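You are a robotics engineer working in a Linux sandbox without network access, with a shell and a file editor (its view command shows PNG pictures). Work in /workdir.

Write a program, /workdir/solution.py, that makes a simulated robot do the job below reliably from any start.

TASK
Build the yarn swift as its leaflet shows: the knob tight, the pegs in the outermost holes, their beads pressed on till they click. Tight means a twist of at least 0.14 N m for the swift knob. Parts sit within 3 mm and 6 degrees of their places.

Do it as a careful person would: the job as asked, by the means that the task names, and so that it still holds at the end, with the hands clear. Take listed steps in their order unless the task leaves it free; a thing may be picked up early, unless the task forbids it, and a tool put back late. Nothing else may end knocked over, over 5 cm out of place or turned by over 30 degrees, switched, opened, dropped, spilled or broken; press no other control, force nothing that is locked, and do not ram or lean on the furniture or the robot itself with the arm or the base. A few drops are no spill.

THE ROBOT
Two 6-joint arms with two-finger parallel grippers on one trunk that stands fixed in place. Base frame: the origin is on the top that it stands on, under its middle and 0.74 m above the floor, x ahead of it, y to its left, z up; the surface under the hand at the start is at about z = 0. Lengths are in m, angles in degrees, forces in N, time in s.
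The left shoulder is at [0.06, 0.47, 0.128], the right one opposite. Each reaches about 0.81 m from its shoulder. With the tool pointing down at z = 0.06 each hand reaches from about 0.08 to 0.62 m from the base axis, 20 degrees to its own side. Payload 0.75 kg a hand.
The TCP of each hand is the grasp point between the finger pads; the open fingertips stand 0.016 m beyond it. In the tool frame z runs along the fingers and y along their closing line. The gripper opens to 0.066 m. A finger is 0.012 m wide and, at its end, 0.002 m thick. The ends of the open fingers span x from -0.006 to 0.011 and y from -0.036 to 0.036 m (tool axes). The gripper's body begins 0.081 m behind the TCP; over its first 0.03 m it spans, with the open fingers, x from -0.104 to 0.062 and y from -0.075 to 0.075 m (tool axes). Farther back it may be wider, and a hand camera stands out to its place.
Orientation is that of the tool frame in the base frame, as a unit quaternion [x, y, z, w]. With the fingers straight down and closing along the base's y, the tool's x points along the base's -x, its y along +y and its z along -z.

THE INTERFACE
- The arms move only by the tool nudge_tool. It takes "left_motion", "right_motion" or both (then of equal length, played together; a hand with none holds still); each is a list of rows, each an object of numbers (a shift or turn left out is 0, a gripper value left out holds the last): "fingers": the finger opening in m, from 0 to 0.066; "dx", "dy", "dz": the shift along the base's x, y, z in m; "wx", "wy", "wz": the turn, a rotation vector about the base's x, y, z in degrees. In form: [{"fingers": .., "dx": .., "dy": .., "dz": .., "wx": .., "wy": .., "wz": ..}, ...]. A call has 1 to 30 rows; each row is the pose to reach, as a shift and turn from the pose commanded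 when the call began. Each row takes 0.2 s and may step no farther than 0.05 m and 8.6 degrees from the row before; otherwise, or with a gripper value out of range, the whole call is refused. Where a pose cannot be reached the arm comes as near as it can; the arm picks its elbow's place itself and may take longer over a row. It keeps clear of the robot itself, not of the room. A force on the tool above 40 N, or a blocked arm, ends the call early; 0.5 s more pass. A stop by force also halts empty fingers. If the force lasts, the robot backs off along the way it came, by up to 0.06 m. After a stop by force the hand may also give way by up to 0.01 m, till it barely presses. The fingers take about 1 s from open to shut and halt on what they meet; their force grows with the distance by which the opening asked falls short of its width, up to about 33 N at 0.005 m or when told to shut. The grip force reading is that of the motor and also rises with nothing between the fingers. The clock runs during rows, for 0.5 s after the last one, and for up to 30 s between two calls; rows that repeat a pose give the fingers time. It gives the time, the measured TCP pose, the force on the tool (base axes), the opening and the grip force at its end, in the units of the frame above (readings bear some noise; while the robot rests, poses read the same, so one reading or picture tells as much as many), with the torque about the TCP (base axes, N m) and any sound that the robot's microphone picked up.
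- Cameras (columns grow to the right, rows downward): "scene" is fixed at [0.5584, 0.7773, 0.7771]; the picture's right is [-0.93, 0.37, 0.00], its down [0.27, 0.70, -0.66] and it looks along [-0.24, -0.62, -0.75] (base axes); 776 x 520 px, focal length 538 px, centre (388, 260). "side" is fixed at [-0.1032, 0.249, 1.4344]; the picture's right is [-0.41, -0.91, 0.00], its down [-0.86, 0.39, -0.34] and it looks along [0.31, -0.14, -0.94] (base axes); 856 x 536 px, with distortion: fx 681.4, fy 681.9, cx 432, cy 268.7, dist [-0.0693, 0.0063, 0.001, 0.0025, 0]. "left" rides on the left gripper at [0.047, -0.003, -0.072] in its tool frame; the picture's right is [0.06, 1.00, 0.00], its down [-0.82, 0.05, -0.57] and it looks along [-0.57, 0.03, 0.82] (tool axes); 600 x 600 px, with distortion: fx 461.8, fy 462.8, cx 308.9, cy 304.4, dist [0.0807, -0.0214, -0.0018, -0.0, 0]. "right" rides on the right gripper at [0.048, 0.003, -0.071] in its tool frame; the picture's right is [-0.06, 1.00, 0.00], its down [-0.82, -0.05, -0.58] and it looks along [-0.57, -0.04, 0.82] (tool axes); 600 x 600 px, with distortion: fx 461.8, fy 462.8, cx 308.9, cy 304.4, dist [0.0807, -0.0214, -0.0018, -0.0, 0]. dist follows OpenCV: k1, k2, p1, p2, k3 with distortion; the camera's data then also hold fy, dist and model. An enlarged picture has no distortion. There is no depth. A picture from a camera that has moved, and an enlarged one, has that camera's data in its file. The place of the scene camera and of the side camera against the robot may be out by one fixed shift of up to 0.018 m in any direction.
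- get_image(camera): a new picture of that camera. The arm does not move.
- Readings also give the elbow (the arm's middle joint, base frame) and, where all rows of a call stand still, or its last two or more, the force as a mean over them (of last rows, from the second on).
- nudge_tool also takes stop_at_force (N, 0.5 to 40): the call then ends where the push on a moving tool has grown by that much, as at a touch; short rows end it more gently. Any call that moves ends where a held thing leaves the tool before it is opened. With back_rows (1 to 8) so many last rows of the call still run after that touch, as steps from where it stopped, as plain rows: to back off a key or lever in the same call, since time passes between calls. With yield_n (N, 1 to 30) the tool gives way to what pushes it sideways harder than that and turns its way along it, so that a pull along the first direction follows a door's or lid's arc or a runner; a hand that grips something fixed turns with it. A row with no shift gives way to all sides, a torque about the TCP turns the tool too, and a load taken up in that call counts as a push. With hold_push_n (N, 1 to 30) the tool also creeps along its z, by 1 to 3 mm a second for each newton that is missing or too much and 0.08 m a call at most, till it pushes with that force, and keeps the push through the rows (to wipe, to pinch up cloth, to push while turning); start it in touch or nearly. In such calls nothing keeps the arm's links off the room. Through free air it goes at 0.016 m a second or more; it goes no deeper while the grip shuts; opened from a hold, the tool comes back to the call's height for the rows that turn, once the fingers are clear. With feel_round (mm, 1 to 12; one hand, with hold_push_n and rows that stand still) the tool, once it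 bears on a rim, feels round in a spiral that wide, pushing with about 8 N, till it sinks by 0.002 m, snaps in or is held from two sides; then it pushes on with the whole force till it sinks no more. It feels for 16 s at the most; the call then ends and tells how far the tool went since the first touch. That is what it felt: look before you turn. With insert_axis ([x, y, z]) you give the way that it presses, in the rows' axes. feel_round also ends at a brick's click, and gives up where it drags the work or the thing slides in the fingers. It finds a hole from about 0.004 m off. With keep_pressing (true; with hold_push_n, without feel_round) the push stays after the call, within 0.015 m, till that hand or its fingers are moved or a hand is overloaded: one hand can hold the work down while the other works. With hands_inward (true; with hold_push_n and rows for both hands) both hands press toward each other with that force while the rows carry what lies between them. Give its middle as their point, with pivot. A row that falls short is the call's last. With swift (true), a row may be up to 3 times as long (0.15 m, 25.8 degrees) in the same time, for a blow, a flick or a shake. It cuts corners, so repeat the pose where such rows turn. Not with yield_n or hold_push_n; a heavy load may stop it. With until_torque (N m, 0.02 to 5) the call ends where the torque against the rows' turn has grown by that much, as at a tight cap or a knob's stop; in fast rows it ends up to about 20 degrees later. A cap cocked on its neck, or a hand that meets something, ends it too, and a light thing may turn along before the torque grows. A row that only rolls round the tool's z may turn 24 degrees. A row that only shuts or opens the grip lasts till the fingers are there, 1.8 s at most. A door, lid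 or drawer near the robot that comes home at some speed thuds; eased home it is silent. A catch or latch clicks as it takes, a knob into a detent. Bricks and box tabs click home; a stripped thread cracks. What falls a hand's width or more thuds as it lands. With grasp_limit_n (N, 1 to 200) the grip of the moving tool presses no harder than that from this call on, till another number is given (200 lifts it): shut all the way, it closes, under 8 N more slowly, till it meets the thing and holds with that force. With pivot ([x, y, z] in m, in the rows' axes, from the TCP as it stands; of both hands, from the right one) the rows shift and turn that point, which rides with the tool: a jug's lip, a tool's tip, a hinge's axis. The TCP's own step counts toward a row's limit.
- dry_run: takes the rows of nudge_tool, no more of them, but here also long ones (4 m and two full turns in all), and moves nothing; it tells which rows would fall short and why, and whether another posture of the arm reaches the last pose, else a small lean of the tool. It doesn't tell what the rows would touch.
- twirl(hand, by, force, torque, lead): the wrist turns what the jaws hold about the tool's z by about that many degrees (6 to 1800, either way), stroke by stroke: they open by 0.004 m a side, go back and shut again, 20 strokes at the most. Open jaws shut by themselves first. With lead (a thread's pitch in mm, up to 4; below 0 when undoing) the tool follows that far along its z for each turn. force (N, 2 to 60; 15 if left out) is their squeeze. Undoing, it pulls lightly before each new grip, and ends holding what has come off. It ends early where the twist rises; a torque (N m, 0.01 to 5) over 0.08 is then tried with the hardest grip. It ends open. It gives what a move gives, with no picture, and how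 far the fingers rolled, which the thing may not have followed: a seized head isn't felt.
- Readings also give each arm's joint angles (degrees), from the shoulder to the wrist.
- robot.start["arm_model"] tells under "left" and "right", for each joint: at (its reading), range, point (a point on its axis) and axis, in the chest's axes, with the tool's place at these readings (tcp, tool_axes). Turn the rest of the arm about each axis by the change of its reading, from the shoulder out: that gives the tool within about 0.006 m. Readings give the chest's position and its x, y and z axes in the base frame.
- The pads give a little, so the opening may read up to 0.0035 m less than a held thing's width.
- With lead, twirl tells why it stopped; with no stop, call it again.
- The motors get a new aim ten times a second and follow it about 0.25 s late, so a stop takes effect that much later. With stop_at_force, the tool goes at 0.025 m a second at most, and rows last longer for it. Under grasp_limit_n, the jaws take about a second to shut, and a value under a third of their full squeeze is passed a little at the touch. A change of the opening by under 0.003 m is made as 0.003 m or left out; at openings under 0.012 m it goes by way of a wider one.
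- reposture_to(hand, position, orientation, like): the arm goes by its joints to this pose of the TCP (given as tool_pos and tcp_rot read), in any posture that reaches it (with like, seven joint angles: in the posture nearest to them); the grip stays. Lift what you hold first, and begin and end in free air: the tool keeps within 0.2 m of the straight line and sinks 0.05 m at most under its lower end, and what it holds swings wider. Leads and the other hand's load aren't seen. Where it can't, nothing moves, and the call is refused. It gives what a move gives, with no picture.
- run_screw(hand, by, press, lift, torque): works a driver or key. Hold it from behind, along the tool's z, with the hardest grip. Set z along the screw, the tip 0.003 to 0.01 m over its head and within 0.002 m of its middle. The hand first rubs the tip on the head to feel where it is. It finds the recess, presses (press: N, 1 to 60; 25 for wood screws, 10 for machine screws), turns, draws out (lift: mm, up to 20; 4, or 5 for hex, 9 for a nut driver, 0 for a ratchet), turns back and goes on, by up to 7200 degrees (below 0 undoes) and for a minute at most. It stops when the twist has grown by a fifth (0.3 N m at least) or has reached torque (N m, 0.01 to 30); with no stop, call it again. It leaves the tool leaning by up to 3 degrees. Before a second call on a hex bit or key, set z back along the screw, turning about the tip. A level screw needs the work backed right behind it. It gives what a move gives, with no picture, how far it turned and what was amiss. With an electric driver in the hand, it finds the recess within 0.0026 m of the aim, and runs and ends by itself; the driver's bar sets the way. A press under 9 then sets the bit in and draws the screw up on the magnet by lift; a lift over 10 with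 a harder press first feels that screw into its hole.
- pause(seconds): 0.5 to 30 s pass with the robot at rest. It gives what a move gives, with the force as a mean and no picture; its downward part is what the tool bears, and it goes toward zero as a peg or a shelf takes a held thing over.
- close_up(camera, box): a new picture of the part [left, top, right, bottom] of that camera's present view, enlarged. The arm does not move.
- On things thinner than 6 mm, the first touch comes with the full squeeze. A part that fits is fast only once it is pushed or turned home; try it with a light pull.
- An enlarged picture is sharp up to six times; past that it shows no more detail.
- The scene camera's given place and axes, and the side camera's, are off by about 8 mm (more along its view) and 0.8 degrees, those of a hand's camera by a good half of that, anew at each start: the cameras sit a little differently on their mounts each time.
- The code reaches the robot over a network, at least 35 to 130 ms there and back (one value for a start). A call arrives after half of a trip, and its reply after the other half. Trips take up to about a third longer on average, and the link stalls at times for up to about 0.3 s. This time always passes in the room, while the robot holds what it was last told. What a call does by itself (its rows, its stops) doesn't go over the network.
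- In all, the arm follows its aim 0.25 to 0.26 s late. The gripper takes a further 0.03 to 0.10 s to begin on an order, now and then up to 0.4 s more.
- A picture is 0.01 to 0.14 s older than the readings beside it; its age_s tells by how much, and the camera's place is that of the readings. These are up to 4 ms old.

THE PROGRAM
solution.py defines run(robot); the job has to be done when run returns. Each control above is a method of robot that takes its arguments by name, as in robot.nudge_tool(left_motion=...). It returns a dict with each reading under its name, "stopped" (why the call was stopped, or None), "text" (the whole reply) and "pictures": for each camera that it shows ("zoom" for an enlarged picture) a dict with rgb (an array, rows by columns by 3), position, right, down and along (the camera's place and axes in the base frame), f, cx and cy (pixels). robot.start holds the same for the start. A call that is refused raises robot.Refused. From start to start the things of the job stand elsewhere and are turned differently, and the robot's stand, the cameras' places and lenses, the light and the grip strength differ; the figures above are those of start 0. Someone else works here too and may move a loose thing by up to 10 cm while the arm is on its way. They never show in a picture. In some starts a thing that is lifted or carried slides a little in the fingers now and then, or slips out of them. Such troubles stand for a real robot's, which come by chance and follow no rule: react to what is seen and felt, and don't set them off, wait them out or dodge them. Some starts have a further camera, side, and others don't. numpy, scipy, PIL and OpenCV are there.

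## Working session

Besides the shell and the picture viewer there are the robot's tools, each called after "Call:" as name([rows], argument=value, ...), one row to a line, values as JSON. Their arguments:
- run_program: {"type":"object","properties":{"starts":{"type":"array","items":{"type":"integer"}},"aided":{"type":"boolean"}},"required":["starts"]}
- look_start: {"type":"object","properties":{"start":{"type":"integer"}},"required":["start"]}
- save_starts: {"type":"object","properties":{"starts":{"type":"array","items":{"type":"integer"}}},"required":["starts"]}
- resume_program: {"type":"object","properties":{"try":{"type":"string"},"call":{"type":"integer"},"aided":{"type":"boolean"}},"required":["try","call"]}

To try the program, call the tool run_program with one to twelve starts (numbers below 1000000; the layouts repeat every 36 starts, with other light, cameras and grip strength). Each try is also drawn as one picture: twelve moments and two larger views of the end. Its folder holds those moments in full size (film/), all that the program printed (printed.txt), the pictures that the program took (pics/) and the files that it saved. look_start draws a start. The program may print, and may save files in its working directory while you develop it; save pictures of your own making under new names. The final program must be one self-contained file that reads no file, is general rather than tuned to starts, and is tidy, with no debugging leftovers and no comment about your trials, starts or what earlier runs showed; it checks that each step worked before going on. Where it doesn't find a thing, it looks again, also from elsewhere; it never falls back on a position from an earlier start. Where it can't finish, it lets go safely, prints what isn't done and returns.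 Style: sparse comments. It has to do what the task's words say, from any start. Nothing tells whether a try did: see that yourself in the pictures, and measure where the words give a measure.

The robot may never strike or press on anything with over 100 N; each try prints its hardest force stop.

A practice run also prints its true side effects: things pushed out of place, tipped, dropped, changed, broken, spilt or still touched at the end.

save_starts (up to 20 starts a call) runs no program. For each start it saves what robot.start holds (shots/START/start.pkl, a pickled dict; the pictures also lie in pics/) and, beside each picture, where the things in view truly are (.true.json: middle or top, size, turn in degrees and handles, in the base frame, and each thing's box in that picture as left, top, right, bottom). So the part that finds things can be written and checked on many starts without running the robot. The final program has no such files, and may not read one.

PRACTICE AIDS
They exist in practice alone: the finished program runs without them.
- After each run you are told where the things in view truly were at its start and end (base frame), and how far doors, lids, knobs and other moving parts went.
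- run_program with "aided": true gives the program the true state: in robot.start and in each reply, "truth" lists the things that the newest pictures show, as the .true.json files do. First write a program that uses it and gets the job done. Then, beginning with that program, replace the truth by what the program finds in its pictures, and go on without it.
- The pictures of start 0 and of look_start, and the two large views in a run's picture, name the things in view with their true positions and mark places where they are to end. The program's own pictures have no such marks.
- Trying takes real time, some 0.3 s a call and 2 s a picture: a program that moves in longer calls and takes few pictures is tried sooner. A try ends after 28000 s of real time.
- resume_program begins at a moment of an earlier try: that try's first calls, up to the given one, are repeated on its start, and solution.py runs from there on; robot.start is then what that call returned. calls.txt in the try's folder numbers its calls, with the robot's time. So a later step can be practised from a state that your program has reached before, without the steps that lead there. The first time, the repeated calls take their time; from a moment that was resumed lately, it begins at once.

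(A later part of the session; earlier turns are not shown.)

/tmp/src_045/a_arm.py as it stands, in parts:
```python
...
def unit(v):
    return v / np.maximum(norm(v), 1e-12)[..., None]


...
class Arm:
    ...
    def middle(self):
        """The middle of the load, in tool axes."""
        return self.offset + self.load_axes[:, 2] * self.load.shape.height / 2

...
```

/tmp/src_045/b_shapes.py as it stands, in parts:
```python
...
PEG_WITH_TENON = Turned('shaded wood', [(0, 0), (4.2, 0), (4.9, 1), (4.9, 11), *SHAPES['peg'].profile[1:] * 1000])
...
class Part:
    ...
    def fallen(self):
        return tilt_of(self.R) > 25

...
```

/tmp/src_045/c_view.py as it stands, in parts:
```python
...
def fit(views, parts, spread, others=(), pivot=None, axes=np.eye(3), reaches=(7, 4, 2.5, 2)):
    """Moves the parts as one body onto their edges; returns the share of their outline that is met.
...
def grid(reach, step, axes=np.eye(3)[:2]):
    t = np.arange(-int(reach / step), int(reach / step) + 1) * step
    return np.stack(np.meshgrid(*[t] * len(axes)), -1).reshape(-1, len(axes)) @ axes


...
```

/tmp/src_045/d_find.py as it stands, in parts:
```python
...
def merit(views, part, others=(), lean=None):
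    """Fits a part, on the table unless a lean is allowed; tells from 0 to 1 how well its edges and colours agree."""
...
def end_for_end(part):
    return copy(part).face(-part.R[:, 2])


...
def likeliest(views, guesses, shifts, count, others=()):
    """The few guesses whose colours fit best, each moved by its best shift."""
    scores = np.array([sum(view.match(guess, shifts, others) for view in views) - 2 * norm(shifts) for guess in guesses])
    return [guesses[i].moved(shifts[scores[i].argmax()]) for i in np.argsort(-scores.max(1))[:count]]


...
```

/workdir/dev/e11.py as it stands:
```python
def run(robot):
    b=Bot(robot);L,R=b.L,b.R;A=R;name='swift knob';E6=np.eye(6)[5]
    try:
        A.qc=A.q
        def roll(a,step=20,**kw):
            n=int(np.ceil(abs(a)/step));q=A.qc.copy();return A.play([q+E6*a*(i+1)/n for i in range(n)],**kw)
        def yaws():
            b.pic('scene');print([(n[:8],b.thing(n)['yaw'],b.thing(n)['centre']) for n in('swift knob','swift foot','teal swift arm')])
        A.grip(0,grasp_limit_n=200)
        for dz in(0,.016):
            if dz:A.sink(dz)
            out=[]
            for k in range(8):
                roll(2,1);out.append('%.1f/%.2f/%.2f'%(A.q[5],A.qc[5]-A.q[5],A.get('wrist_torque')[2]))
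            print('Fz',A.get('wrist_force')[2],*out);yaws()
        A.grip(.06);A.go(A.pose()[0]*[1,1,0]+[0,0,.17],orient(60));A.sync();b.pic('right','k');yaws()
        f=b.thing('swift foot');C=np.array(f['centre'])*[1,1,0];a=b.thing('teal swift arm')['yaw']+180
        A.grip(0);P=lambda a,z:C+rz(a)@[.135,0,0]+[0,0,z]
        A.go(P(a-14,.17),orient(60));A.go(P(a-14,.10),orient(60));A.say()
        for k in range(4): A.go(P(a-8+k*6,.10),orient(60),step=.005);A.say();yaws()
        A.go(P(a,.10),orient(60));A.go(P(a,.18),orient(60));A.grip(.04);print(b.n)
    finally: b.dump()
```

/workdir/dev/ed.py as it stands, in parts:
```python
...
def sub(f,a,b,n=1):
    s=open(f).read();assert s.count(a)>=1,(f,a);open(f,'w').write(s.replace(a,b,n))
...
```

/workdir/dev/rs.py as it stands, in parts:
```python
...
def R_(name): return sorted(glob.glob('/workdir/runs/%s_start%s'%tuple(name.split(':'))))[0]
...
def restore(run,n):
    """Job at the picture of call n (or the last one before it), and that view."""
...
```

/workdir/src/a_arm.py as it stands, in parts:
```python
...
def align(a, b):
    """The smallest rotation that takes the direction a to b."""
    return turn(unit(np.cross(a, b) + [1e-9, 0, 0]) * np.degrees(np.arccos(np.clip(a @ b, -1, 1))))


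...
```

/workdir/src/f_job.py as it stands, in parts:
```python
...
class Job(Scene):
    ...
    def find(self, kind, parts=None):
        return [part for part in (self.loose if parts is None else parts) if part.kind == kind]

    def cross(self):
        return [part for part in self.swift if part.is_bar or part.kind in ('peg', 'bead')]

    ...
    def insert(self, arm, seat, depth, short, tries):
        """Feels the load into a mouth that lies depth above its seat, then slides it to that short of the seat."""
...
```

```bash
cd /workdir; cat src/b_shapes.py; sed -n 160,175p runs/046_start69/trace.txt | cut -c1-200; cd dev; python3 rs.py s600 046:69 520 537 547
```

```text
class Shape:
    """A solid with its origin in the middle of its underside."""
    colour, height, radius, plain = '', 0, 0, .5

    def paint(self, P):
        return np.full(len(P), CLASSES.index(self.colour))

    def entry(self, origin, directions):
        """How far along each ray the solid is first met; infinite for a miss."""
        middle, reach = UP * self.height / 2, np.hypot(self.radius, self.height / 2)
        nearest = directions @ (middle - origin)
        t = nearest[:, None] + np.linspace(-reach, reach, int(np.clip(reach / .0008, 30, 130)))
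        hit = self.inside(origin + directions[:, None] * t[..., None]) & (t > 0)
        return np.where(hit, t, np.inf).min(1)


class Turned(Shape):
    def __init__(self, colour, millimetres, plain=.5):
        self.colour, self.profile, self.plain = colour, np.array(millimetres) / 1000, plain
        self.radius, self.height = self.profile.max(0)
        self.outer = self.profile[:self.profile[:, 1].argmax() + 1]

    def inside(self, P, skin=.0004):
        z = P[..., 2]
        r = np.interp(z, self.outer[:, 1] + np.arange(len(self.outer)) * 1e-9, self.outer[:, 0])
        return (z > self.outer[0, 1] + skin) & (z < self.height - skin) & (np.hypot(P[..., 0], P[..., 1]) < r - skin)

    def edges(self, eye, step):
        """Points and tangents of the outline and the sharp edges that face the eye."""
        profile, runs = self.profile, np.diff(self.profile, axis=0)
        normals = unit(runs[:, ::-1] * [1, -1])
        away, toward = norm(eye[:2]), np.arctan2(eye[1], eye[0])
        points, tangents = [], []
        for i, (r, z) in enumerate(profile[1:-1], 1):
            a = np.linspace(0, 2 * np.pi, int(np.clip(2 * np.pi * r / step, 14, 200)), endpoint=False)
            below, above = (normals[j, 0] * (away * np.cos(a) - r) + normals[j, 1] * (eye[2] - z) > 0 for j in (i - 1, i))
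            convex, sharp = normals[i - 1] @ runs[i] < 0, normals[i - 1] @ normals[i] < .8
            a = a[(below != above) & convex | below & above & sharp] + toward
            points.append(np.c_[r * np.cos(a), r * np.sin(a), np.full(len(a), z)])
            tangents.append(np.c_[-np.sin(a), np.cos(a), 0 * a])
        for (r, z), run, normal in zip(profile, runs, normals):
            k = (normal[0] * r - normal[1] * (eye[2] - z)) / (normal[0] * away + 1e-12)
            n = int(norm(run) / step + .5)
            if run[1] > 0 and abs(k) < 1 and n:
                for a in toward + np.arccos(k), toward - np.arccos(k):
                    lift = np.array([[np.cos(a), np.sin(a), 0], UP])
                    points.append(([r, z] + run * (np.arange(n)[:, None] + .5) / n) @ lift)
                    tangents.append(np.tile(unit(run @ lift), (n, 1)))
        return np.vstack(points), np.vstack(tangents)

    @lru_cache
    def balls(self):
        z = np.linspace(self.outer[0, 1] + .004, self.height - .004, int(self.height / .009) + 1)
        r = np.interp(z, self.outer[:, 1], self.outer[:, 0])
        return np.array([[*(max(b - .006, 0) * heading(a)[:2]), h, min(b, .006)] for h, b in zip(z, r)
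                         for a in np.linspace(0, 360, int(b / .0025) if b > .008 else 1, endpoint=False)])


class Bead(Shape):
    colour, height, radius = 'yellow', .024, .0131
    middle = UP * .012

    def inside(self, P, skin=.0004):
        return (norm(P - self.middle) < self.radius - skin) & (P[..., 2] > skin)

    def edges(self, eye, step):
        sight, k = unit(eye - self.middle), self.radius / norm(eye - self.middle)
        u = unit(np.cross(sight, [.3, .9, .1]))
        v = np.cross(sight, u)
        a = np.linspace(0, 2 * np.pi, int(np.clip(2 * np.pi * self.radius / step, 14, 200)), endpoint=False)[:, None]
        P = self.middle + self.radius * (k * sight + np.sqrt(1 - k * k) * (np.cos(a) * u + np.sin(a) * v))
        return P[P[:, 2] > 0], (np.cos(a) * v - np.sin(a) * u)[P[:, 2] > 0]

    def balls(self):
        return np.array([[*self.middle, self.radius]])


class Bar(Shape):
    """An arm of the cross, along its x axis."""
    colour, height, radius, width = 'wood', .016, .165, .028
    NOTCH, BAND, HOLES = .0142, (.0404, .0745), (.09, .12, .15)

    def __init__(self, band, notch_up):
        self.band, self.notch_up = band, notch_up
        L, W, H, N = self.radius, self.width / 2, self.height, self.NOTCH
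        floor, roof = (0, H / 2) if notch_up else (H / 2, H)
        lines = []
        for x in 1, -1:
            for y in 1, -1:
                side = (0, y, 0)
                lines += [((x * N, y * W, H), (x * L, y * W, H), UP, side), ((x * N, y * W, 0), (x * L, y * W, 0), -UP, side),
                          ((0, y * W, roof), (x * N, y * W, roof), UP, side), ((0, y * W, floor), (x * N, y * W, floor), -UP, side),
                          ((x * L, y * W, 0), (x * L, y * W, H), (x, 0, 0), side)]
                lines += [((x * b, y * W, 0), (x * b, y * W, H), side, side) for b in self.BAND]
            lines += [((x * L, -W, H), (x * L, W, H), UP, (x, 0, 0)), ((x * L, -W, 0), (x * L, W, 0), -UP, (x, 0, 0))]
            lines += [((x * b, -W, z), (x * b, W, z), up, up) for b in self.BAND for z, up in ((H, UP), (0, -UP))]
            lines += [((x * N, -W, H * notch_up), (x * N, W, H * notch_up), UP if notch_up else -UP, (-x, 0, 0))]
        self.lines = np.array(lines, float)
        self.holes = [(0, roof, .00415), (0, floor, .00415)] + [(x * h, H - .0003, .00505) for x in (1, -1) for h in self.HOLES]

    def paint(self, P):
        banded = (abs(P[:, 0]) > self.BAND[0]) & (abs(P[:, 0]) < self.BAND[1])
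        return np.where(banded, CLASSES.index(self.band), CLASSES.index('wood'))

    def inside(self, P, skin=.0004):
        x, y, z = abs(P[..., 0]), abs(P[..., 1]), P[..., 2] - self.height / 2
        notch = (x < self.NOTCH + skin) & ((z if self.notch_up else -z) > -skin)
        return (x < self.radius - skin) & (y < self.width / 2 - skin) & (abs(z) < self.height / 2 - skin) & ~notch

    def edges(self, eye, step):
        points, tangents = [], []
        for a, b, one, other in self.lines:
            facing = (eye - a) @ one > 0, (eye - a) @ other > 0
            n = int(norm(b - a) / step + .5)
            if n and (facing[0] != facing[1] or facing[0] and one @ other > 0):
                points.append(a + (b - a) * (np.arange(n)[:, None] + .5) / n)
                tangents.append(np.tile(unit(b - a), (n, 1)))
        a = np.arange(14) * np.pi / 7
        for x, z, r in self.holes:
            points.append(np.c_[x + r * np.cos(a), r * np.sin(a), np.full(14, z)])
            tangents.append(np.c_[-np.sin(a), np.cos(a), 0 * a])
        return np.vstack(points), np.vstack(tangents)

    @lru_cache
    def balls(self):
        return np.array([[x, y, .008, .009] for x in np.linspace(-.157, .157, 27) for y in (-.006, .006)])


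# Brightness, red against blue and green against both, as logarithms over the table's colour; then their spreads.
COLOURS = {
    'table': (0, 0, 0, .2, .05, .025),
    'green': (-.5, .14, .15, .22, .06, .035),
    'wood': (-.15, .85, .03, .25, .12, .025),
    'yellow': (-.28, 1.36, .32, .28, .17, .06),
    'purple': (-.5, .3, -.42, .22, .08, .08),
    'white': (.25, .33, 0, .2, .06, .025),
    'teal': (-.37, -.49, .35, .25, .22, .1),
    'orange': (-.2, 1.24, -.08, .25, .14, .03),
    'brown': (-.62, .89, -.01, .16, .07, .02),
    'black': (-1.2, .24, -.01, .35, .08, .03),
}
CLASSES = [*COLOURS, 'shaded wood']

SHAPES = {
    'foot': Turned('green', [(0, 0), (65, 1.2), (65, 9.2), (62, 11), (26, 17), (22.8, 21.7), (3.9, 22), (3.9, 116.5),
                             (2.8, 118), (0, 118)]),
    'column': Turned('wood', [(0, 0), (20, 0), (20, 8), (14, 16), (14, 34), (20, 42), (20, 50), (4.15, 50), (4.15, 49)]),
    'ring': Turned('white', [(0, 0), (19.8, .2), (19.9, 8.7), (4.15, 9), (4.15, 8)]),
    'teal arm': Bar('teal', True),
    'orange arm': Bar('orange', False),
    'collar': Turned('yellow', [(0, 0), (11.6, 0), (11.9, 8.4), (4.15, 9), (4.15, 8)]),
    'knob': Turned('purple', [(0, 0), (16.2, 0), (16.8, 3), (16.8, 17), (14.3, 20), (0, 20)], .27),
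    'peg': Turned('wood', [(0, 11), (8, 11), (8, 19), (7, 23), (7, 81), (4, 81), (4, 88), (3.3, 89), (0, 89)]),
    'bead': Bead(),
}
PEG_WITH_TENON = Turned('shaded wood', [(0, 0), (4.2, 0), (4.9, 1), (4.9, 11), *SHAPES['peg'].profile[1:] * 1000])

# Where a part is held: its width there, the height on the part and how far beyond the TCP the pads touch.
Hold = namedtuple('Hold', 'width height bite')
HOLDS = {
    'foot': Hold(.008, .056, .01), 'column': Hold(.04, .005, .0125), 'ring': Hold(.04, .005, .0125),
    'teal arm': Hold(.028, .005, .0125), 'orange arm': Hold(.028, .012, .01), 'collar': Hold(.024, .005, .0125),
    'knob': Hold(.033, .01, .009), 'peg': Hold(.014, .034, .01), 'bead': Hold(.026, .012, .007),
}
BAR_ON_EDGE = Hold(.016, .008, .016)
# The parts on the spindle in their order, and the heights of their undersides.
SEATS = {'column': .022, 'ring': .072, 'teal arm': .081, 'orange arm': .081, 'collar': .097, 'knob': .107}
KIT = {**dict.fromkeys(SEATS, 1), 'peg': 4, 'bead': 4}


class Part:
    def __init__(self, kind, p, R=None):
        self.kind, self.shape, self.hold = kind, SHAPES[kind], HOLDS[kind]
        self.is_bar = isinstance(self.shape, Bar)
        self.p, self.R = np.array(p, float), np.eye(3) if R is None else R
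        self.tries, self.cramped, self.lost, self.unsure = 0, 0, False, False

    def world(self, P):
        return P @ self.R.T + self.p

    def local(self, X):
        return (X - self.p) @ self.R

    def middle(self):
        return self.world(UP * self.shape.height / 2)

    def fallen(self):
        return tilt_of(self.R) > 25

    def moved(self, shift):
        part = copy(self)
        part.p = self.p + shift
        return part

    def lay(self, spot, toward, tilt):
        """Rests the part on the table, with its axis tilted toward a bearing."""
        self.shape = PEG_WITH_TENON if self.kind == 'peg' else self.shape
        self.hold = BAR_ON_EDGE if self.is_bar and tilt == 90 else HOLDS[self.kind]
        self.R, half = align(self.R[:, 2], rot_z(toward) @ rot_y(tilt) @ UP) @ self.R, self.shape.height / 2
        aside = Bar.width / 2 if self.is_bar else self.shape.radius
        self.p = spot * FLAT + UP * (aside if tilt % 180 else half) - self.R[:, 2] * half
        return self

    def rolls(self):
        """A bar as it would lie on each of its four faces."""
        bars = [copy(self).shift(self.middle(), np.r_[0, 0, 0, angle * self.R[:, 0]]) for angle in range(0, 360, 90)]
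        return [bar.lay(self.middle(), bearing(bar.R[:, 2]), 90 * round(tilt_of(bar.R) / 90)) for bar in bars]

    def face(self, axis):
        """Turns the part about its middle until it points that way."""
        return self.shift(self.middle(), np.r_[0, 0, 0, turn_of(align(self.R[:, 2], axis))])

    def shift(self, pivot, motion):
        R = turn(motion[3:])
        self.p, self.R = pivot + R @ (self.p - pivot) + motion[:3], R @ self.R
        return self

    def balls(self):
        balls = self.shape.balls()
        return np.c_[self.world(balls[:, :3]), balls[:, 3]]

352 552s track foot [269.5,-2.7,0.0] err[-6.5,-2.7,0.0] tilt0/0.0 yaw-178.9 tilt0.3 (2,0) met=0.91 drift=[0.2,-0.1,0.0]
361 562s lifted l g27.2 F[0.8,-1.6,0.5] short=[0.0,0.0,3.1] tipped=-0.32
362 562s track foot [269.5,-2.8,0.0] err[-6.5,-2.8,0.0] tilt0/0.0 yaw179.1 tilt1.1 (0,0) met=0.71 drift=[0.1,0.6,0.0]
363 DROP peg at [295.1,-217.0,181.8]
364 ['_dropping', 'drive', 'travel', 'bring_over'] thud 
366 569s FAILED dropped peg tb=
377 585s track foot [268.6,-2.6,0.0] err[-7.4,-2.6,0.0] tilt0/0.0 yaw179.1 tilt0.3 (0,0) met=0.96 drift=[0.3,0.3,0.0]
384 600s found peg [364.3,-291.3,8.0] err[-7.5,-5.3,0.0] tilt91/90.0 scores=[39.2,2.6,-1.9,1.1,4.5,-1.2,-3.0,39.0,36.1,38.4,15.4,18.3,15.5,20.7,15.5,8.3,13.0,10.5,11.8,0.1,-0.4,-1.2,-1.7,0.3,-3.8,4.2,
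394 632s found peg [362.4,-289.0,8.0] err[-9.8,-3.3,0.0] tilt91/90.0 scores=[48.8,-4.0,-1.3,-4.0,-2.4,-3.6,-1.7,8.3,14.4,8.5,9.4,14.4,19.3,12.6,13.4,6.4,-7.0,4.4,17.5,16.2,9.3,11.5,19.1,13.9,9.5,-3.0,
396 665s confirm peg [399.5,-180.1,9.0] err[-9.5,-5.1,-0.5] tilt0/0.0 score=0.64 both=[0.1,0.0]
398 668s over peg [399.5,-180.1,9.0] r g35.8 F[-7.4,-6.2,0.2] cost0.5 pitch0 miss=[-0.4,-0.8,-1.1]
400 669s load peg [399.8,-180.5,9.0] err[-9.6,-5.5,-0.5] tilt1/0.8 r g12.5 F[-5.7,-5.7,0.3] off[-0.0,0.6,42.6] met=0.76 moved=[0.1,-1.0,-0.0]
403 675s load peg [256.6,-434.4,257.7] err[-12.1,-2.9,0.2] tilt1/1.1 r g12.2 F[4.3,2.2,4.0] off[0.3,0.3,42.6] met=0.77 moved=[-0.3,-0.3,-0.0]
405 678s track foot [269.3,-2.4,0.0] err[-6.7,-2.4,0.0] tilt0/0.0 yaw179.1 tilt0.5 (0,0) met=0.96 drift=[0.1,0.6,0.0]
407 680s track foot [269.7,-2.5,0.0] err[-6.3,-2.5,0.0] tilt0/0.0 yaw179.1 tilt0.4 (0,0) met=0.87 drift=[0.2,0.2,0.0]
416 691s lifted l g27.5 F[3.2,-7.1,1.2] short=[0.0,0.0,3.6] tipped=-0.37
```

View /workdir/view/m.png

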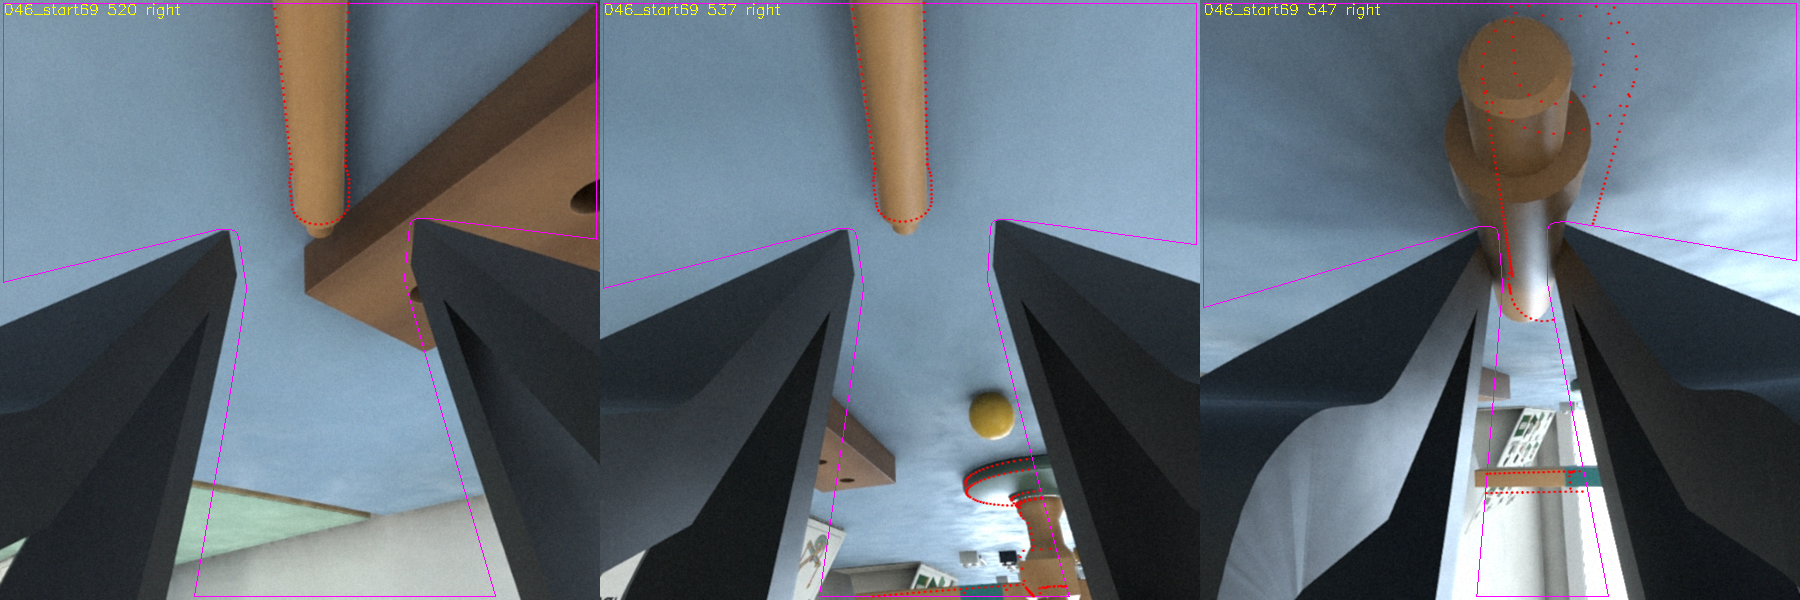

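```bash
cd /workdir; cat > /tmp/e1.py <<'E'
import sys;sys.path.insert(0,'dev')
from ed import *
sub(A,'unit(np.cross(a, b) + [1e-9, 0, 0])','unit(np.cross(a, b + [1e-9, 3e-9, 2e-9]))')
E
python3 /tmp/e1.py; cat dev/off.py; cat src/c_view.py
```

```text
import sys,glob,pickle,time,os
sys.path.insert(0,'/workdir/dev')
for f in sorted(glob.glob('/workdir/src/*.py')): exec(compile(open(f).read(),f,'exec'))
from mos import mosaic
np.set_printoptions(precision=4,suppress=True,linewidth=200)
KIND={'swift foot':'foot','turned column':'column','bearing ring':'ring','brass collar':'collar','teal swift arm':'teal arm','orange swift arm':'orange arm','swift peg':'peg','swift knob':'knob','peg bead':'bead'}
def true_parts(T): return [Part(KIND[t['name']],[*t['centre'][:2],t['foot_top_z'][0]],rot_z(t['yaw'])) for t in T if t['name'] in KIND]
def readlog(run):
    LOG=pickle.load(open(run+'/log.pkl','rb'));fs=sorted((f for f in glob.glob(run+'/pics/*.png') if not f.split('/')[-1].startswith('000_')),key=lambda f:int(f.split('/')[-1].split('_')[0]))
    L=[l for l in LOG[1:] if l[2]['pictures']];fs=fs[len(fs)-len(L):]
    for l,f in zip(L,fs): l[2]['file']=f
    return LOG
def picture(d):
    pic=dict(list(d['pictures'].values())[0]);pic['rgb']=cv2.imread(d['file'])[:,:,::-1].copy();return pic
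def views(run):
    LOG=readlog(run)
    class Rb: start=LOG[0][2]
    link=Link(Rb);arms={n:Arm(link,n) for n in('left','right')};V=[];T={}
    for name,kw,d,tag in LOG[1:]:
        if 'left_tool_pos' in d: link.readings=d
        if d['pictures']:
            v=View(arms[kw['camera']],picture(d));v.tag=tag;v.n=d['n'];v.truth=d.get('truth');V.append(v)
            for t in d.get('truth',[]): T.setdefault((t['name'],tuple(t['centre'])),t)
    return list(arms.values()),V,list(T.values())
def draw(v,parts,mask=True):
    im=v.rgb[:,:,::-1].copy()
    if mask: cv2.drawContours(im,cv2.findContours(np.uint8(v.free),cv2.RETR_LIST,cv2.CHAIN_APPROX_NONE)[0],-1,(255,0,255),1)
    for o in parts:
        for q in v.project(v.outline(o,parts,5)[0]): cv2.circle(im,(int(q[0]*16),int(q[1]*16)),10,(0,0,255),-1,cv2.LINE_AA,4)
    return im

def finger_corners(gap, side):
    """Corners of a hull around one finger, in tool axes."""
    rings = ((.0165, -.0035, .008, 0, .002), (-.035, -.024, .025, .004, .026), (-.05, -.028, .028, .005, .027))
    rings = [*np.linspace(*rings[:2], 5), rings[2]]
    return np.array([(x, side * (gap / 2 + y), z) for z, x0, x1, y0, y1 in rings for x in (x0, x1) for y in (y0, y1)])


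class View:
    """A hand camera's picture, placed by the arm's present calibration."""

    def __init__(self, arm, picture, screens=()):
        self.arm, self.gap, self.screens = arm, arm.read('finger_gap'), screens
        R = camera_axes(picture) @ arm.mount[1].T
        self.q = arm.unchain(picture['position'] - R @ arm.mount[0], R)
        self.f = np.array([picture['f'], picture.get('fy', picture['f'])], float)
        self.centre = np.array([picture['cx'], picture['cy']]) - .5
        self.distortion = np.array(picture.get('dist', np.zeros(5)), float)
        self.rgb = np.asarray(picture['rgb'])[..., :3]
        self.size = np.array(self.rgb.shape[1::-1])
        self.place()
        self.table = self.table_colour() if arm.table_colour is None else arm.table_colour
        self.cache = {}

    def place(self, fingers=(1, -1)):
        """Takes the camera's pose from the calibration, and masks these fingers and the screens."""
        self.p, self.R = self.arm.camera(self.q)
        p, R = self.arm.pose(self.q)
        mask = np.zeros(self.rgb.shape[:2], np.uint8)
        for corners in [finger_corners(self.gap, side) @ R.T + p for side in fingers] + [
                box for box in self.screens if ((box - self.p) @ self.R[:, 2]).min() > .02]:
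            cv2.fillConvexPoly(mask, cv2.convexHull(np.clip(self.project(corners), -5000, 5000).astype(np.int32)), 1)
        margin = self.f[0] * (.016 if self.arm.errors.any() else .08)
        self.free = cv2.distanceTransform(1 - mask, cv2.DIST_L2, 3) > margin
        self.free[:3] = self.free[-3:] = self.free[:, :3] = self.free[:, -3:] = False

    def between_fingers(self):
        """This view for what the hand holds: nothing hides it, but it is in the fingers' shade."""
        view, classes = copy(self), self.classes.copy()
        classes[..., CLASSES.index('wood')] = classes[..., CLASSES.index('shaded wood')]
        view.cache, view.screens = {**self.cache, 'classes': classes}, ()
        view.place(())
        return view

    def table_colour(self):
        X = np.mgrid[0:.5:.01, -.5:.5:.01, 0:1].reshape(3, -1).T
        u = self.project(X)
        rgb = self.at(self.rgb, u)[self.at(self.free, u)].astype(float) + 1
        if len(rgb) < 20:
            rgb = self.rgb[self.free][::50].astype(float) + 1
        blueness = rgb[:, 2] / rgb[:, 0]
        usual = np.median(blueness[blueness >= np.median(blueness) * .9])
        return np.median(rgb[abs(np.log(blueness / usual)) <= .08], axis=0)

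    def project(self, X):
        C = (X - self.p) @ self.R
        depth = np.maximum(C[..., 2], 1e-3)
        x, y = C[..., 0] / depth, C[..., 1] / depth
        k1, k2, p1, p2, k3 = self.distortion
        r = np.minimum(x * x + y * y, 1.2)
        g = 1 + r * (k1 + r * (k2 + r * k3))
        near = r < 1.2
        return np.stack([x * g + near * (2 * p1 * x * y + p2 * (r + 2 * x * x)),
                         y * g + near * (2 * p2 * x * y + p1 * (r + 2 * y * y))], -1) * self.f + self.centre

    def at(self, image, u):
        i = np.clip(np.rint(u), 0, self.size - 1).astype(int)
        return image[i[..., 1], i[..., 0]]

    def sees(self, X):
        return self.at(self.free, self.project(X))

    def tones(self):
        logs = np.log((cv2.GaussianBlur(self.rgb.astype(np.float32), (0, 0), 1) + 8) / np.float32(self.table + 8))
        return logs @ np.float32([[1 / 3, 1, -.5], [1 / 3, 0, 1], [1 / 3, -1, -.5]])

    @property
    def classes(self):
        """For each pixel, how likely each of CLASSES is, from 0 to 255."""
        if 'classes' not in self.cache:
            tones = self.tones()
            fits = np.dstack([(1 + (((tones - c[:3]) / c[3:]) ** 2).sum(2) / 5) ** -4 / c[3:].prod()
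                              for c in np.float32(list(COLOURS.values()))])
            shares = 255 * fits / (fits.sum(2, keepdims=True) + .3)
            shaded = shares[..., CLASSES.index('wood')] + shares[..., CLASSES.index('brown')]
            self.cache['classes'] = np.dstack([shares, shaded]).astype(np.uint8)
        return self.cache['classes']

    def share(self, colour, u):
        return self.at(self.classes[..., CLASSES.index(colour)], u) / 255

    @property
    def contrast(self):
        if 'contrast' not in self.cache:
            rgb = cv2.GaussianBlur(self.rgb.astype(np.float32), (0, 0), .8) / np.float32(self.table)
            self.cache['contrast'] = rgb @ np.float32([[1 / 3, 1.5, -1.5], [1 / 3, 0, 3], [1 / 3, -1.5, -1.5]])
        return self.cache['contrast']

    def nearest_edges(self, u, normals, reach):
        """Offsets along the normals to the most likely edge, and its strength."""
        t = np.arange(-reach - 1.5, reach + 1.6, .5)
        profile = 0
        for aside in -1.5, 0, 1.5:
            w = np.float32(u[:, None] + t[:, None] * normals[:, None] + aside * normals[:, None, ::-1] * [1, -1])
            profile = profile + cv2.remap(self.contrast, w[..., 0], w[..., 1], cv2.INTER_LINEAR, borderMode=cv2.BORDER_REPLICATE) / 3
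        slope = norm(profile[:, 2:] - profile[:, :-2])
        a, b, c, t = slope[:, :-2], slope[:, 1:-1], slope[:, 2:], t[2:-2]
        merit = np.where((b >= a) & (b >= c), np.sqrt(b) * np.exp(-.75 * (t / reach) ** 2), 0)
        best = np.arange(len(u)), merit.argmax(1)
        a, b, c = a[best], b[best], c[best]
        return t[best[1]] + np.clip(.25 * (a - c) / np.minimum(a - 2 * b + c, -1e-6), -.5, .5), b * (merit[best] > 0)

    def hidden(self, X, parts):
        out = np.zeros(len(X), bool)
        rays = unit(X - self.p)
        for part in parts:
            eye, directions = part.local(self.p), rays @ part.R
            middle = UP * part.shape.height / 2 - eye
            close = ~out & (norm(np.cross(directions, middle)) < np.hypot(part.shape.radius, part.shape.height / 2))
            if close.any():
                out[close] = part.shape.entry(eye, directions[close]) < norm(X - self.p)[close] - .0005
        return out

    def outline(self, part, others=(), pixels=6):
        """World points of the part's visible edges, with their tangents."""
        eye = part.local(self.p)
        P, T = part.shape.edges(eye, norm(eye) / self.f[0] * pixels)
        X, T = part.world(P), T @ part.R.T
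        keep = self.sees(X)
        keep[keep] = ~self.hidden(X[keep], {part, *others})
        return X[keep], T[keep]

    def measure(self, part, others, reach):
        """Edge points, how their offsets change as they move, the offsets in pixels and their weights."""
        X, T = self.outline(part, others)
        if not len(X):
            return X, X, np.zeros(0), np.zeros(0)
        u = self.project(X)
        normals = unit(self.project(X + 1e-4 * T) - u)[:, ::-1] * [1, -1]
        offsets, strength = self.nearest_edges(u, normals, reach)
        slopes = np.stack([((self.project(X + d) - u) * normals).sum(1) for d in np.eye(3) * 1e-5], 1) / 1e-5
        return X, slopes, offsets, np.clip((strength - .008) / .04, 0, 1)

    def match(self, part, shifts, others=()):
        """How well the colours inside and outside the outline agree, for each shift of the part."""
        eye = part.local(self.p)
        P, T = part.shape.edges(eye, max(part.shape.radius / 14, .003))
        aside = unit(np.cross(T, P - eye)) * max(.0022, 2.2 * norm(eye) / self.f[0])
        P = np.vstack([P + aside, P - aside])
        rays = unit(P - eye)
        depth = part.shape.entry(eye, rays)
        on = np.isfinite(depth)
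        P[on] = eye + rays[on] * depth[on, None]
        rim = np.tile(on[:len(T)] != on[len(T):], 2)
        rim &= (part.kind != 'foot') | (P[:, 2] < .015)
        P, on = P[rim], on[rim]
        X = part.world(P)
        u = self.project(X + shifts[:, None])
        seen = self.at(self.free, u) & ~self.hidden(X, set(others) - {part})
        i = np.clip(np.rint(u), 0, self.size - 1).astype(int)
        agree = self.classes[i[..., 1], i[..., 0], part.shape.paint(P)] / 255 * seen
        inner, outer = (agree[:, m].sum(1) / np.maximum(seen[:, m].sum(1), .45 * m.sum() + 1) for m in (on, ~on))
        return inner - outer


def robust(offsets, weights, scale):
    return weights / (1 + (offsets / scale) ** 2) ** 1.5


def fit(views, parts, spread, others=(), pivot=None, axes=np.eye(3), reaches=(7, 4, 2.5, 2)):
    """Moves the parts as one body onto their edges; returns the share of their outline that is met.

    spread is how far they may be from where they are now: shifts, then turns about the pivot, in the given axes.
    """
    pivot = parts[0].p.copy() if pivot is None else pivot
    basis = np.kron(np.eye(2), axes) * spread
    total, met = np.zeros(6), 0
    for reach in reaches:
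        X, slopes, offsets, weights = map(np.concatenate, zip(*[
            view.measure(part, [*parts, *others], reach) for view in views for part in parts]))
        if len(X) < 10:
            return 0
        J = np.c_[slopes, np.radians(np.cross(X - pivot, slopes))] @ basis
        step = np.zeros(6)
        for scale in reach, reach / 2, reach / 3, reach / 4, reach / 4:
            w = robust(offsets - J @ step, weights, scale) / max(.8, reach / 3) ** 2
            step = np.linalg.solve(J.T @ (J * w[:, None]) + np.eye(6), J.T @ (w * offsets) - total)
        for part in parts:
            part.shift(pivot, basis @ step)
        pivot, total = pivot + (basis @ step)[:3], total + step
        met = np.mean((abs(offsets - J @ step) < 1) * (weights > .2))
    return met


def grid(reach, step, axes=np.eye(3)[:2]):
    t = np.arange(-int(reach / step), int(reach / step) + 1) * step
    return np.stack(np.meshgrid(*[t] * len(axes)), -1).reshape(-1, len(axes)) @ axes


def spot_foot(view):
    """The foot as this one view places it, whatever the calibration, or None."""
    green = view.classes[..., CLASSES.index('green')] > 100
    green = cv2.morphologyEx(np.uint8(green & view.free), cv2.MORPH_OPEN, np.ones((5, 5)))
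    _, _, stats, centres = cv2.connectedComponentsWithStats(green)
    best, best_match = None, .45
    for area, centre in zip(stats[1:, 4], centres[1:]):
        ray = unit(view.R @ np.r_[(centre - view.centre) / view.f, 1])
        distance = (.012 - view.p[2]) / min(ray[2], -.1)
        if distance > .8 or not .3 < area / (np.pi * (.065 * view.f[0] / distance) ** 2 * max(-ray[2], .1)) < 2.5:
            continue
        foot = Part('foot', view.p + ray * distance - .012 * UP)
        shifts = (grid(.04, .004)[:, None] + grid(.16 * distance, .02 * distance, ray[None])).reshape(-1, 3)
        scores = view.match(foot, shifts)
        if scores.max() > best_match:
            foot.p += shifts[scores.argmax()]
            best, best_match = foot, scores.max()
    if best and fit([view], [best], [.02, .02, .02, 5, 5, 0], reaches=(9, 7, 5, 3, 2)) > .45:
        return best
    return None


def calibrate_roughly(arms, sightings):
    """Finds the arms' errors from views of the foot; returns the foot."""
    middle = np.median([foot.p[:2] for _, foot in sightings], axis=0)
    seen = [(view, (foot.p - view.p) @ view.R, foot.R[:, 2] @ view.R) for view, foot in sightings
            if norm(foot.p[:2] - middle) < .12]

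    def misfit(x, scale):
        errors = dict(zip(arms, x[2:].reshape(len(arms), -1) * Arm.ERRORS))
        out = [x[2:]]
        for view, offset, normal in seen:
            p, R = view.arm.camera(view.q, errors[view.arm])
            miss, ray = p + R @ offset - [*x[:2], 0], R @ unit(offset)
            r = np.r_[(miss - .8 * ray * (ray @ miss)) / (.003 * norm(offset)), (R @ normal)[:2] / .015]
            out.append(r * scale / (norm(r) + 1e-9) * np.sqrt(np.log1p(r @ r / scale ** 2)))
        return np.concatenate(out)

    x = np.r_[middle, np.zeros(18 * len(arms))]
    for scale in 20, 4:
        x = least_squares(misfit, x, x_scale='jac', max_nfev=30, args=(scale,)).x
    for arm, errors in zip(arms, x[2:].reshape(len(arms), -1)):
        arm.errors = errors * Arm.ERRORS
    return Part('foot', [*x[:2], 0])


def calibrate(arms, views, parts, reaches):
    """Adjusts the arms' errors and the parts' places on the table to all edges in all views."""
    first = 18 * len(arms)
    size = first + 3 * len(parts)
    for reach in reaches:
        blocks = []
        for view in views:
            view.place()
            moved = [view.arm.camera(view.q, view.arm.errors + d) for d in np.diag(Arm.ERRORS) / 100]
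            twists = 100 * np.array([np.r_[p - view.p, np.radians(turn_of(R @ view.R.T))] for p, R in moved])
            for k, part in enumerate(parts):
                X, slopes, offsets, weights = view.measure(part, parts, reach)
                J = np.zeros((len(X), size))
                a = 18 * arms.index(view.arm)
                J[:, a:a + 18] = -np.c_[slopes, np.cross(X - view.p, slopes)] @ twists.T
                J[:, first + 3 * k:][:, :2] = slopes[:, :2] * .01
                if part.is_bar:
                    J[:, first + 3 * k + 2] = np.radians(np.cross(X - part.p, slopes)[:, 2])
                blocks.append((J, offsets, weights * min(1, (60 / (len(X) + 1)) ** .5)))
        J, offsets, weights = map(np.concatenate, zip(*blocks))
        total = np.r_[np.concatenate([arm.errors / Arm.ERRORS for arm in arms]), np.zeros(size - first)]
        step = np.zeros(size)
        for scale in reach, reach / 2, reach / 3, reach / 4:
            w = robust(offsets - J @ step, weights, scale)
            step = np.linalg.solve(J.T @ (J * w[:, None]) + np.eye(size), J.T @ (w * offsets) - total)
        for arm, d in zip(arms, step[:first].reshape(-1, 18)):
            arm.errors = arm.errors + d * Arm.ERRORS
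        for part, d in zip(parts, step[first:].reshape(-1, 3)):
            part.shift(part.p, np.r_[d[:2] * .01, 0, 0, 0, d[2]])
    for view in views:
        view.place()
    return np.median(abs(offsets - J @ step))
```

```bash
cd /workdir; grep -H "confirm peg.*tilt\(8\|9\)[0-9]/\|found peg" runs/04[0-6]*/trace.txt runs/03[5-9]*/trace.txt | cut -c1-150 | sed 's/scores=.*//;s/runs.//;s/.trace.txt//' | head -70; cat dev/r2.py
```

```text
041_start13:494 827s found peg [321.2,-239.5,8.0] err[4.1,2.6,0.0] tilt91/90.0 
041_start13:504 846s found peg [269.4,-167.3,8.6] err[4.2,2.4,0.1] tilt91/90.7 
041_start13:515 886s found peg [321.3,-239.1,8.0] err[4.1,2.9,0.0] tilt91/90.0 
041_start13:535 970s found peg [269.2,-167.4,8.6] err[4.0,2.3,-0.2] tilt91/91.0 
041_start13:557 1064s found peg [303.8,-302.6,9.0] err[-16.2,2.4,-0.5] tilt0/0.0 
041_start13:575 1130s found peg [301.5,-567.0,76.4] err[-27.7,-303.0,37.0] tilt0/70.9 
041_start13:595 1194s found peg [319.7,-240.0,8.0] err[3.9,2.9,0.0] tilt91/90.0 
041_start13:606 1214s found peg [320.0,-239.8,8.0] err[3.7,2.8,0.0] tilt91/90.0 
041_start13:626 1283s found peg [320.3,-239.9,8.0] err[3.9,2.7,0.0] tilt91/90.0 
041_start13:648 1361s found peg [258.3,12.3,9.0] err[-32.7,218.3,45.5] tilt91/0.0 
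041_start13:666 1419s found peg [363.2,-241.8,9.0] err[-20.8,-13.8,-0.5] tilt0/0.0 
041_start13:694 1479s found peg [319.8,-240.0,8.0] err[3.9,2.9,0.0] tilt91/90.0 
041_start13:705 1498s found peg [320.0,-239.9,8.0] err[3.7,2.7,0.0] tilt91/90.0 
041_start13:725 1566s found peg [320.8,-240.1,8.0] err[4.2,2.3,0.0] tilt91/90.0 
041_start13:747 1645s found peg [303.6,-302.3,9.0] err[-16.4,2.7,-0.5] tilt0/0.0 
041_start13:765 1703s found peg [331.7,-281.6,9.0] err[-20.3,-14.6,-0.5] tilt0/0.0 
041_start13:793 1762s found peg [320.1,-239.9,8.0] err[4.1,2.9,0.0] tilt91/90.0 
041_start13:804 1782s found peg [320.8,-239.7,8.0] err[4.1,2.7,0.0] tilt91/90.0 
041_start13:824 1850s found peg [333.0,-625.8,8.0] err[57.4,-322.7,-46.0] tilt0/90.0 
041_start13:846 1928s found peg [302.5,-302.4,9.0] err[-17.5,2.6,-0.5] tilt0/0.0 
041_start13:856 1965s found peg [311.9,-629.0,8.0] err[36.4,-324.3,-46.0] tilt0/90.0 
041_start13:866 1982s found peg [362.5,-629.2,8.0] err[87.0,-324.2,-46.0] tilt0/90.0 
041_start13:877 2004s found peg [320.0,-239.9,8.0] err[3.9,2.9,0.0] tilt91/90.0 
041_start13:897 2071s found peg [385.9,-633.3,8.0] err[22.0,-320.8,-46.0] tilt0/90.0 
041_start13:919 2149s found peg [299.0,-302.2,9.0] err[-21.0,2.8,-0.5] tilt0/0.0 
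041_start13:937 2207s found peg [362.8,-244.7,9.0] err[10.8,22.3,-0.5] tilt0/0.0 
041_start13:1070 2401s confirm peg [302.6,-303.9,9.0] err[11.6,-97.9,45.5] tilt91/0.0 score=-0.18 both=[-0.2]
041_start13:1077 2419s found peg [302.1,-628.4,8.0] err[55.6,-422.7,0.0] tilt91/90.0 
041_start13:1087 2435s found peg [394.6,-627.8,8.0] err[148.0,-422.4,0.0] tilt91/90.0 
041_start13:1098 2457s found peg [320.1,-239.9,8.0] err[3.9,2.8,0.0] tilt91/90.0 
041_start13:1118 2525s found peg [-22.4,-104.4,9.0] err[-138.4,-103.4,-76.5] tilt0/0.0 
041_start13:1140 2605s found peg [319.9,-238.9,8.0] err[2.8,3.2,0.0] tilt91/90.0 
041_start13:1169 2686s confirm peg [302.8,-303.1,9.0] err[11.8,-97.1,45.5] tilt91/0.0 score=-0.18 both=[-0.2]
041_start13:1176 2704s found peg [442.1,-626.6,8.0] err[195.6,-419.7,0.0] tilt91/90.0 
041_start13:1186 2720s found peg [442.1,-626.6,8.0] err[195.6,-419.7,0.0] tilt91/90.0 
041_start13:1197 2742s found peg [321.0,-239.1,8.0] err[4.0,3.0,0.0] tilt91/90.0 
041_start13:1217 2811s found peg [337.0,-631.1,8.0] err[90.5,-423.5,0.0] tilt91/90.0 
041_start13:1239 2890s found peg [319.9,-239.0,8.0] err[2.8,3.1,0.0] tilt91/90.0 
041_start13:1268 2971s confirm peg [302.8,-303.5,9.0] err[11.8,-97.5,45.5] tilt91/0.0 score=-0.18 both=[-0.2]
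041_start13:1275 2989s found peg [313.3,-628.8,8.0] err[66.8,-422.9,0.0] tilt91/90.0 
041_start13:1285 3005s found peg [388.7,-627.5,8.0] err[142.1,-422.2,0.0] tilt91/90.0 
041_start13:1296 3026s found peg [320.6,-239.5,8.0] err[4.0,2.9,0.0] tilt91/90.0 
041_start13:1316 3094s found peg [385.2,-633.4,8.0] err[50.4,-419.5,0.0] tilt91/90.0 
041_start13:1338 3172s found peg [320.4,-239.0,8.0] err[2.9,2.8,0.0] tilt91/90.0 
041_start13:1367 3253s confirm peg [302.6,-303.8,9.0] err[11.6,-97.8,45.5] tilt91/0.0 score=-0.18 both=[-0.2]
041_start13:1374 3270s found peg [290.4,-625.1,8.0] err[43.8,-418.5,0.0] tilt91/90.0 
041_start13:1384 3287s found peg [355.6,-629.6,8.0] err[109.0,-422.3,0.0] tilt91/90.0 
041_start13:1395 3308s found peg [320.6,-239.8,8.0] err[4.0,2.6,0.0] tilt91/90.0 
041_start13:1415 3375s found peg [379.5,-633.6,8.0] err[44.7,-419.6,0.0] tilt91/90.0 
041_start13:1437 3450s found peg [321.0,-241.8,8.0] err[4.5,0.7,0.0] tilt91/90.0 
041_start13:1466 3525s confirm peg [302.5,-304.6,9.0] err[11.5,-98.6,45.5] tilt91/0.0 score=-0.18 both=[-0.2]
041_start13:1473 3542s found peg [359.0,-629.3,8.0] err[112.5,-423.2,0.0] tilt91/90.0 
041_start13:1483 3557s found peg [380.1,-630.0,8.0] err[133.6,-423.3,0.0] tilt91/90.0 
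041_start13:1514 3641s found peg [395.9,-630.9,8.0] err[149.3,-422.8,0.0] tilt91/90.0 
041_start13:1536 3715s found peg [321.5,-241.4,8.0] err[4.7,0.8,0.0] tilt91/90.0 
041_start13:1565 3790s confirm peg [302.8,-304.7,9.0] err[11.8,-98.7,45.5] tilt91/0.0 score=-0.18 both=[-0.2]
041_start13:1572 3808s found peg [408.9,-624.9,8.0] err[162.4,-419.0,0.0] tilt91/90.0 
041_start13:1582 3823s found peg [408.9,-624.9,8.0] err[162.4,-419.0,0.0] tilt91/90.0 
041_start13:1593 3845s found peg [319.9,-240.0,8.0] err[3.8,2.8,0.0] tilt91/90.0 
041_start13:1613 3914s found peg [332.2,-625.5,8.0] err[85.7,-420.5,0.0] tilt91/90.0 
041_start13:1635 3992s found peg [321.0,-241.9,8.0] err[4.8,0.8,0.0] tilt91/90.0 
041_start13:1664 4072s confirm peg [301.9,-303.9,9.0] err[10.9,-97.9,45.5] tilt91/0.0 score=-0.17 both=[-0.2]
041_start13:1671 4090s found peg [392.9,-627.4,8.0] err[146.4,-422.9,0.0] tilt91/90.0 
041_start13:1681 4106s found peg [392.9,-627.4,8.0] err[146.4,-422.9,0.0] tilt91/90.0 
041_start13:1692 4128s found peg [317.8,-232.6,8.0] err[-0.3,8.7,0.0] tilt91/90.0 
041_start13:1712 4196s found peg [402.0,-632.6,8.0] err[66.8,-421.6,0.0] tilt91/90.0 
041_start13:1734 4275s found peg [321.0,-241.1,8.0] err[4.3,1.2,0.0] tilt91/90.0 
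041_start13:1752 4333s found peg [317.5,-241.3,8.0] err[8.8,5.5,0.0] tilt91/90.0 
042_start38:381 572s found peg [365.6,-238.4,9.0] err[0.6,1.6,-0.5] tilt0/0.0 
042_start38:427 639s found peg [329.1,-203.4,9.0] err[0.1,2.6,-0.5] tilt0/0.0 
from rs import *
import time
run=R_(sys.argv[1]);kind=sys.argv[2].replace('_',' ');V=[]
for n in sys.argv[3:]:
    J,v=restore(run,int(n));V.append(v)
tr=[t for t in v.truth if KIND.get(t['name'])==kind]
print([(t['centre'],t['yaw'],t['tilt']) for t in tr])
cands=J.find(kind) 
me=max(cands,key=lambda p:p.p[2]) if cands else None
known=[p for p in J.loose+J.swift if p is not me]
t=time.time();A=detect(V,{kind:1},J.table,known,True);t1=time.time();B=places_aloft(V,kind,J.table,known);print('%.1f s %.1f s'%(t1-t,time.time()-t1))
for p in A+sorted(B,key=lambda p:-p.score)[:5]: print('A' if p in A else 'B',p.middle(),'tilt %.0f yaw %.0f score %.2f'%(tilt_of(p.R),bearing(p.R[:,0 if p.is_bar else 2]),p.score))
b=max(A+B,key=lambda p:p.score,default=None)
mosaic([draw(v,[b] if b else []) for v in V],'/workdir/view/m.png',len(V),450,450,[str(v.n) for v in V])
```

```bash
cd /workdir; grep -H "confirm peg.*tilt\(8\|9\)[0-9]/\|found peg" runs/046*/trace.txt | sed 's/scores=.*//;s/runs.046_//;s/.trace.txt//' | cut -c1-110 | grep -v start74 | head -30; cd dev; cat > t11.py <<'E'
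from rs import *
def test(run,ns,last=None):
    V=[]
    for n in ns:
        J,v=restore(R_(run),n);V.append(v)
    if last: J,_=restore(R_(run),last)
    peg=[p for p in J.find('peg') if p.fallen()][0];peg.shape=PEG_WITH_TENON
    oth=[p for p in J.loose+J.swift if p is not peg]
    out=[]
    for g in copy(peg),end_for_end(peg):
        g=likeliest(V,[g],grid(.012,.002),1,oth)[0]
        m=merit(V,g,oth);e=fit(V,[g],[.002,.002,.002,1,1,1],oth,g.middle(),reaches=(3,2,2));out.append('%.2f/%.2f'%(m,e))
    print(run,[v.n for v in V],out)
test('046:69',[520]);test('046:69',[537]);test('046:69',[539]);test('046:69',[380,382,384],520);test('046:69',[380,382,384,386,388,390,392,394],520)
E
python3 t11.py
```

```text
start67:343 515s found peg [289.7,-378.1,-0.9] err[1.7,1.9,-1.4] tilt0/0.0 
start68:324 521s found peg [359.3,-308.1,8.2] err[-1.8,2.2,-0.4] tilt91/90.9 
start68:446 715s confirm peg [358.8,-307.9,8.2] err[-2.4,2.5,-0.4] tilt91/90.9 score=0.67 both=[0.7,-0.0]
start69:384 600s found peg [364.3,-291.3,8.0] err[-7.5,-5.3,0.0] tilt91/90.0 
start69:394 632s found peg [362.4,-289.0,8.0] err[-9.8,-3.3,0.0] tilt91/90.0 
start69:520 840s confirm peg [360.9,-287.4,8.0] err[-11.3,-1.7,0.0] tilt91/90.0 score=0.58 both=[0.6,-0.0]
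start69:537 865s confirm peg [290.5,-358.7,8.0] err[-11.4,-7.1,1.0] tilt91/90.0 score=0.65 both=[0.6,-0.0]
start69:539 868s confirm peg [290.1,-361.8,8.0] err[-11.8,-10.2,1.0] tilt91/90.0 score=0.40 both=[0.4,-0.0]
start69:1056 1538s confirm peg [277.0,-199.3,8.0] err[-8.5,-5.2,1.0] tilt91/90.0 score=0.48 both=[0.5,-0.0]
start70:358 537s found peg [288.7,-305.1,0.2] err[1.7,1.9,-0.3] tilt0/0.0 
start72:354 542s found peg [367.4,-408.1,8.0] err[2.4,0.8,0.0] tilt91/90.0 
start72:472 730s confirm peg [367.6,-407.7,8.0] err[2.6,1.2,0.0] tilt91/90.0 score=0.93 both=[0.9,-0.0]
start73:309 470s found peg [339.5,-370.8,-0.4] err[-0.5,1.2,-0.9] tilt0/0.0 
046:69 [520] ['0.56/0.58', '0.84/1.00']
046:69 [537] ['0.65/0.65', '0.93/0.96']
046:69 [539] ['0.25/0.37', '0.41/0.98']
046:69 [379, 381, 384] ['0.34/0.43', '0.45/0.70']
046:69 [379, 381, 384, 386, 388, 390, 392, 394] ['0.47/0.54', '0.65/0.74']
```

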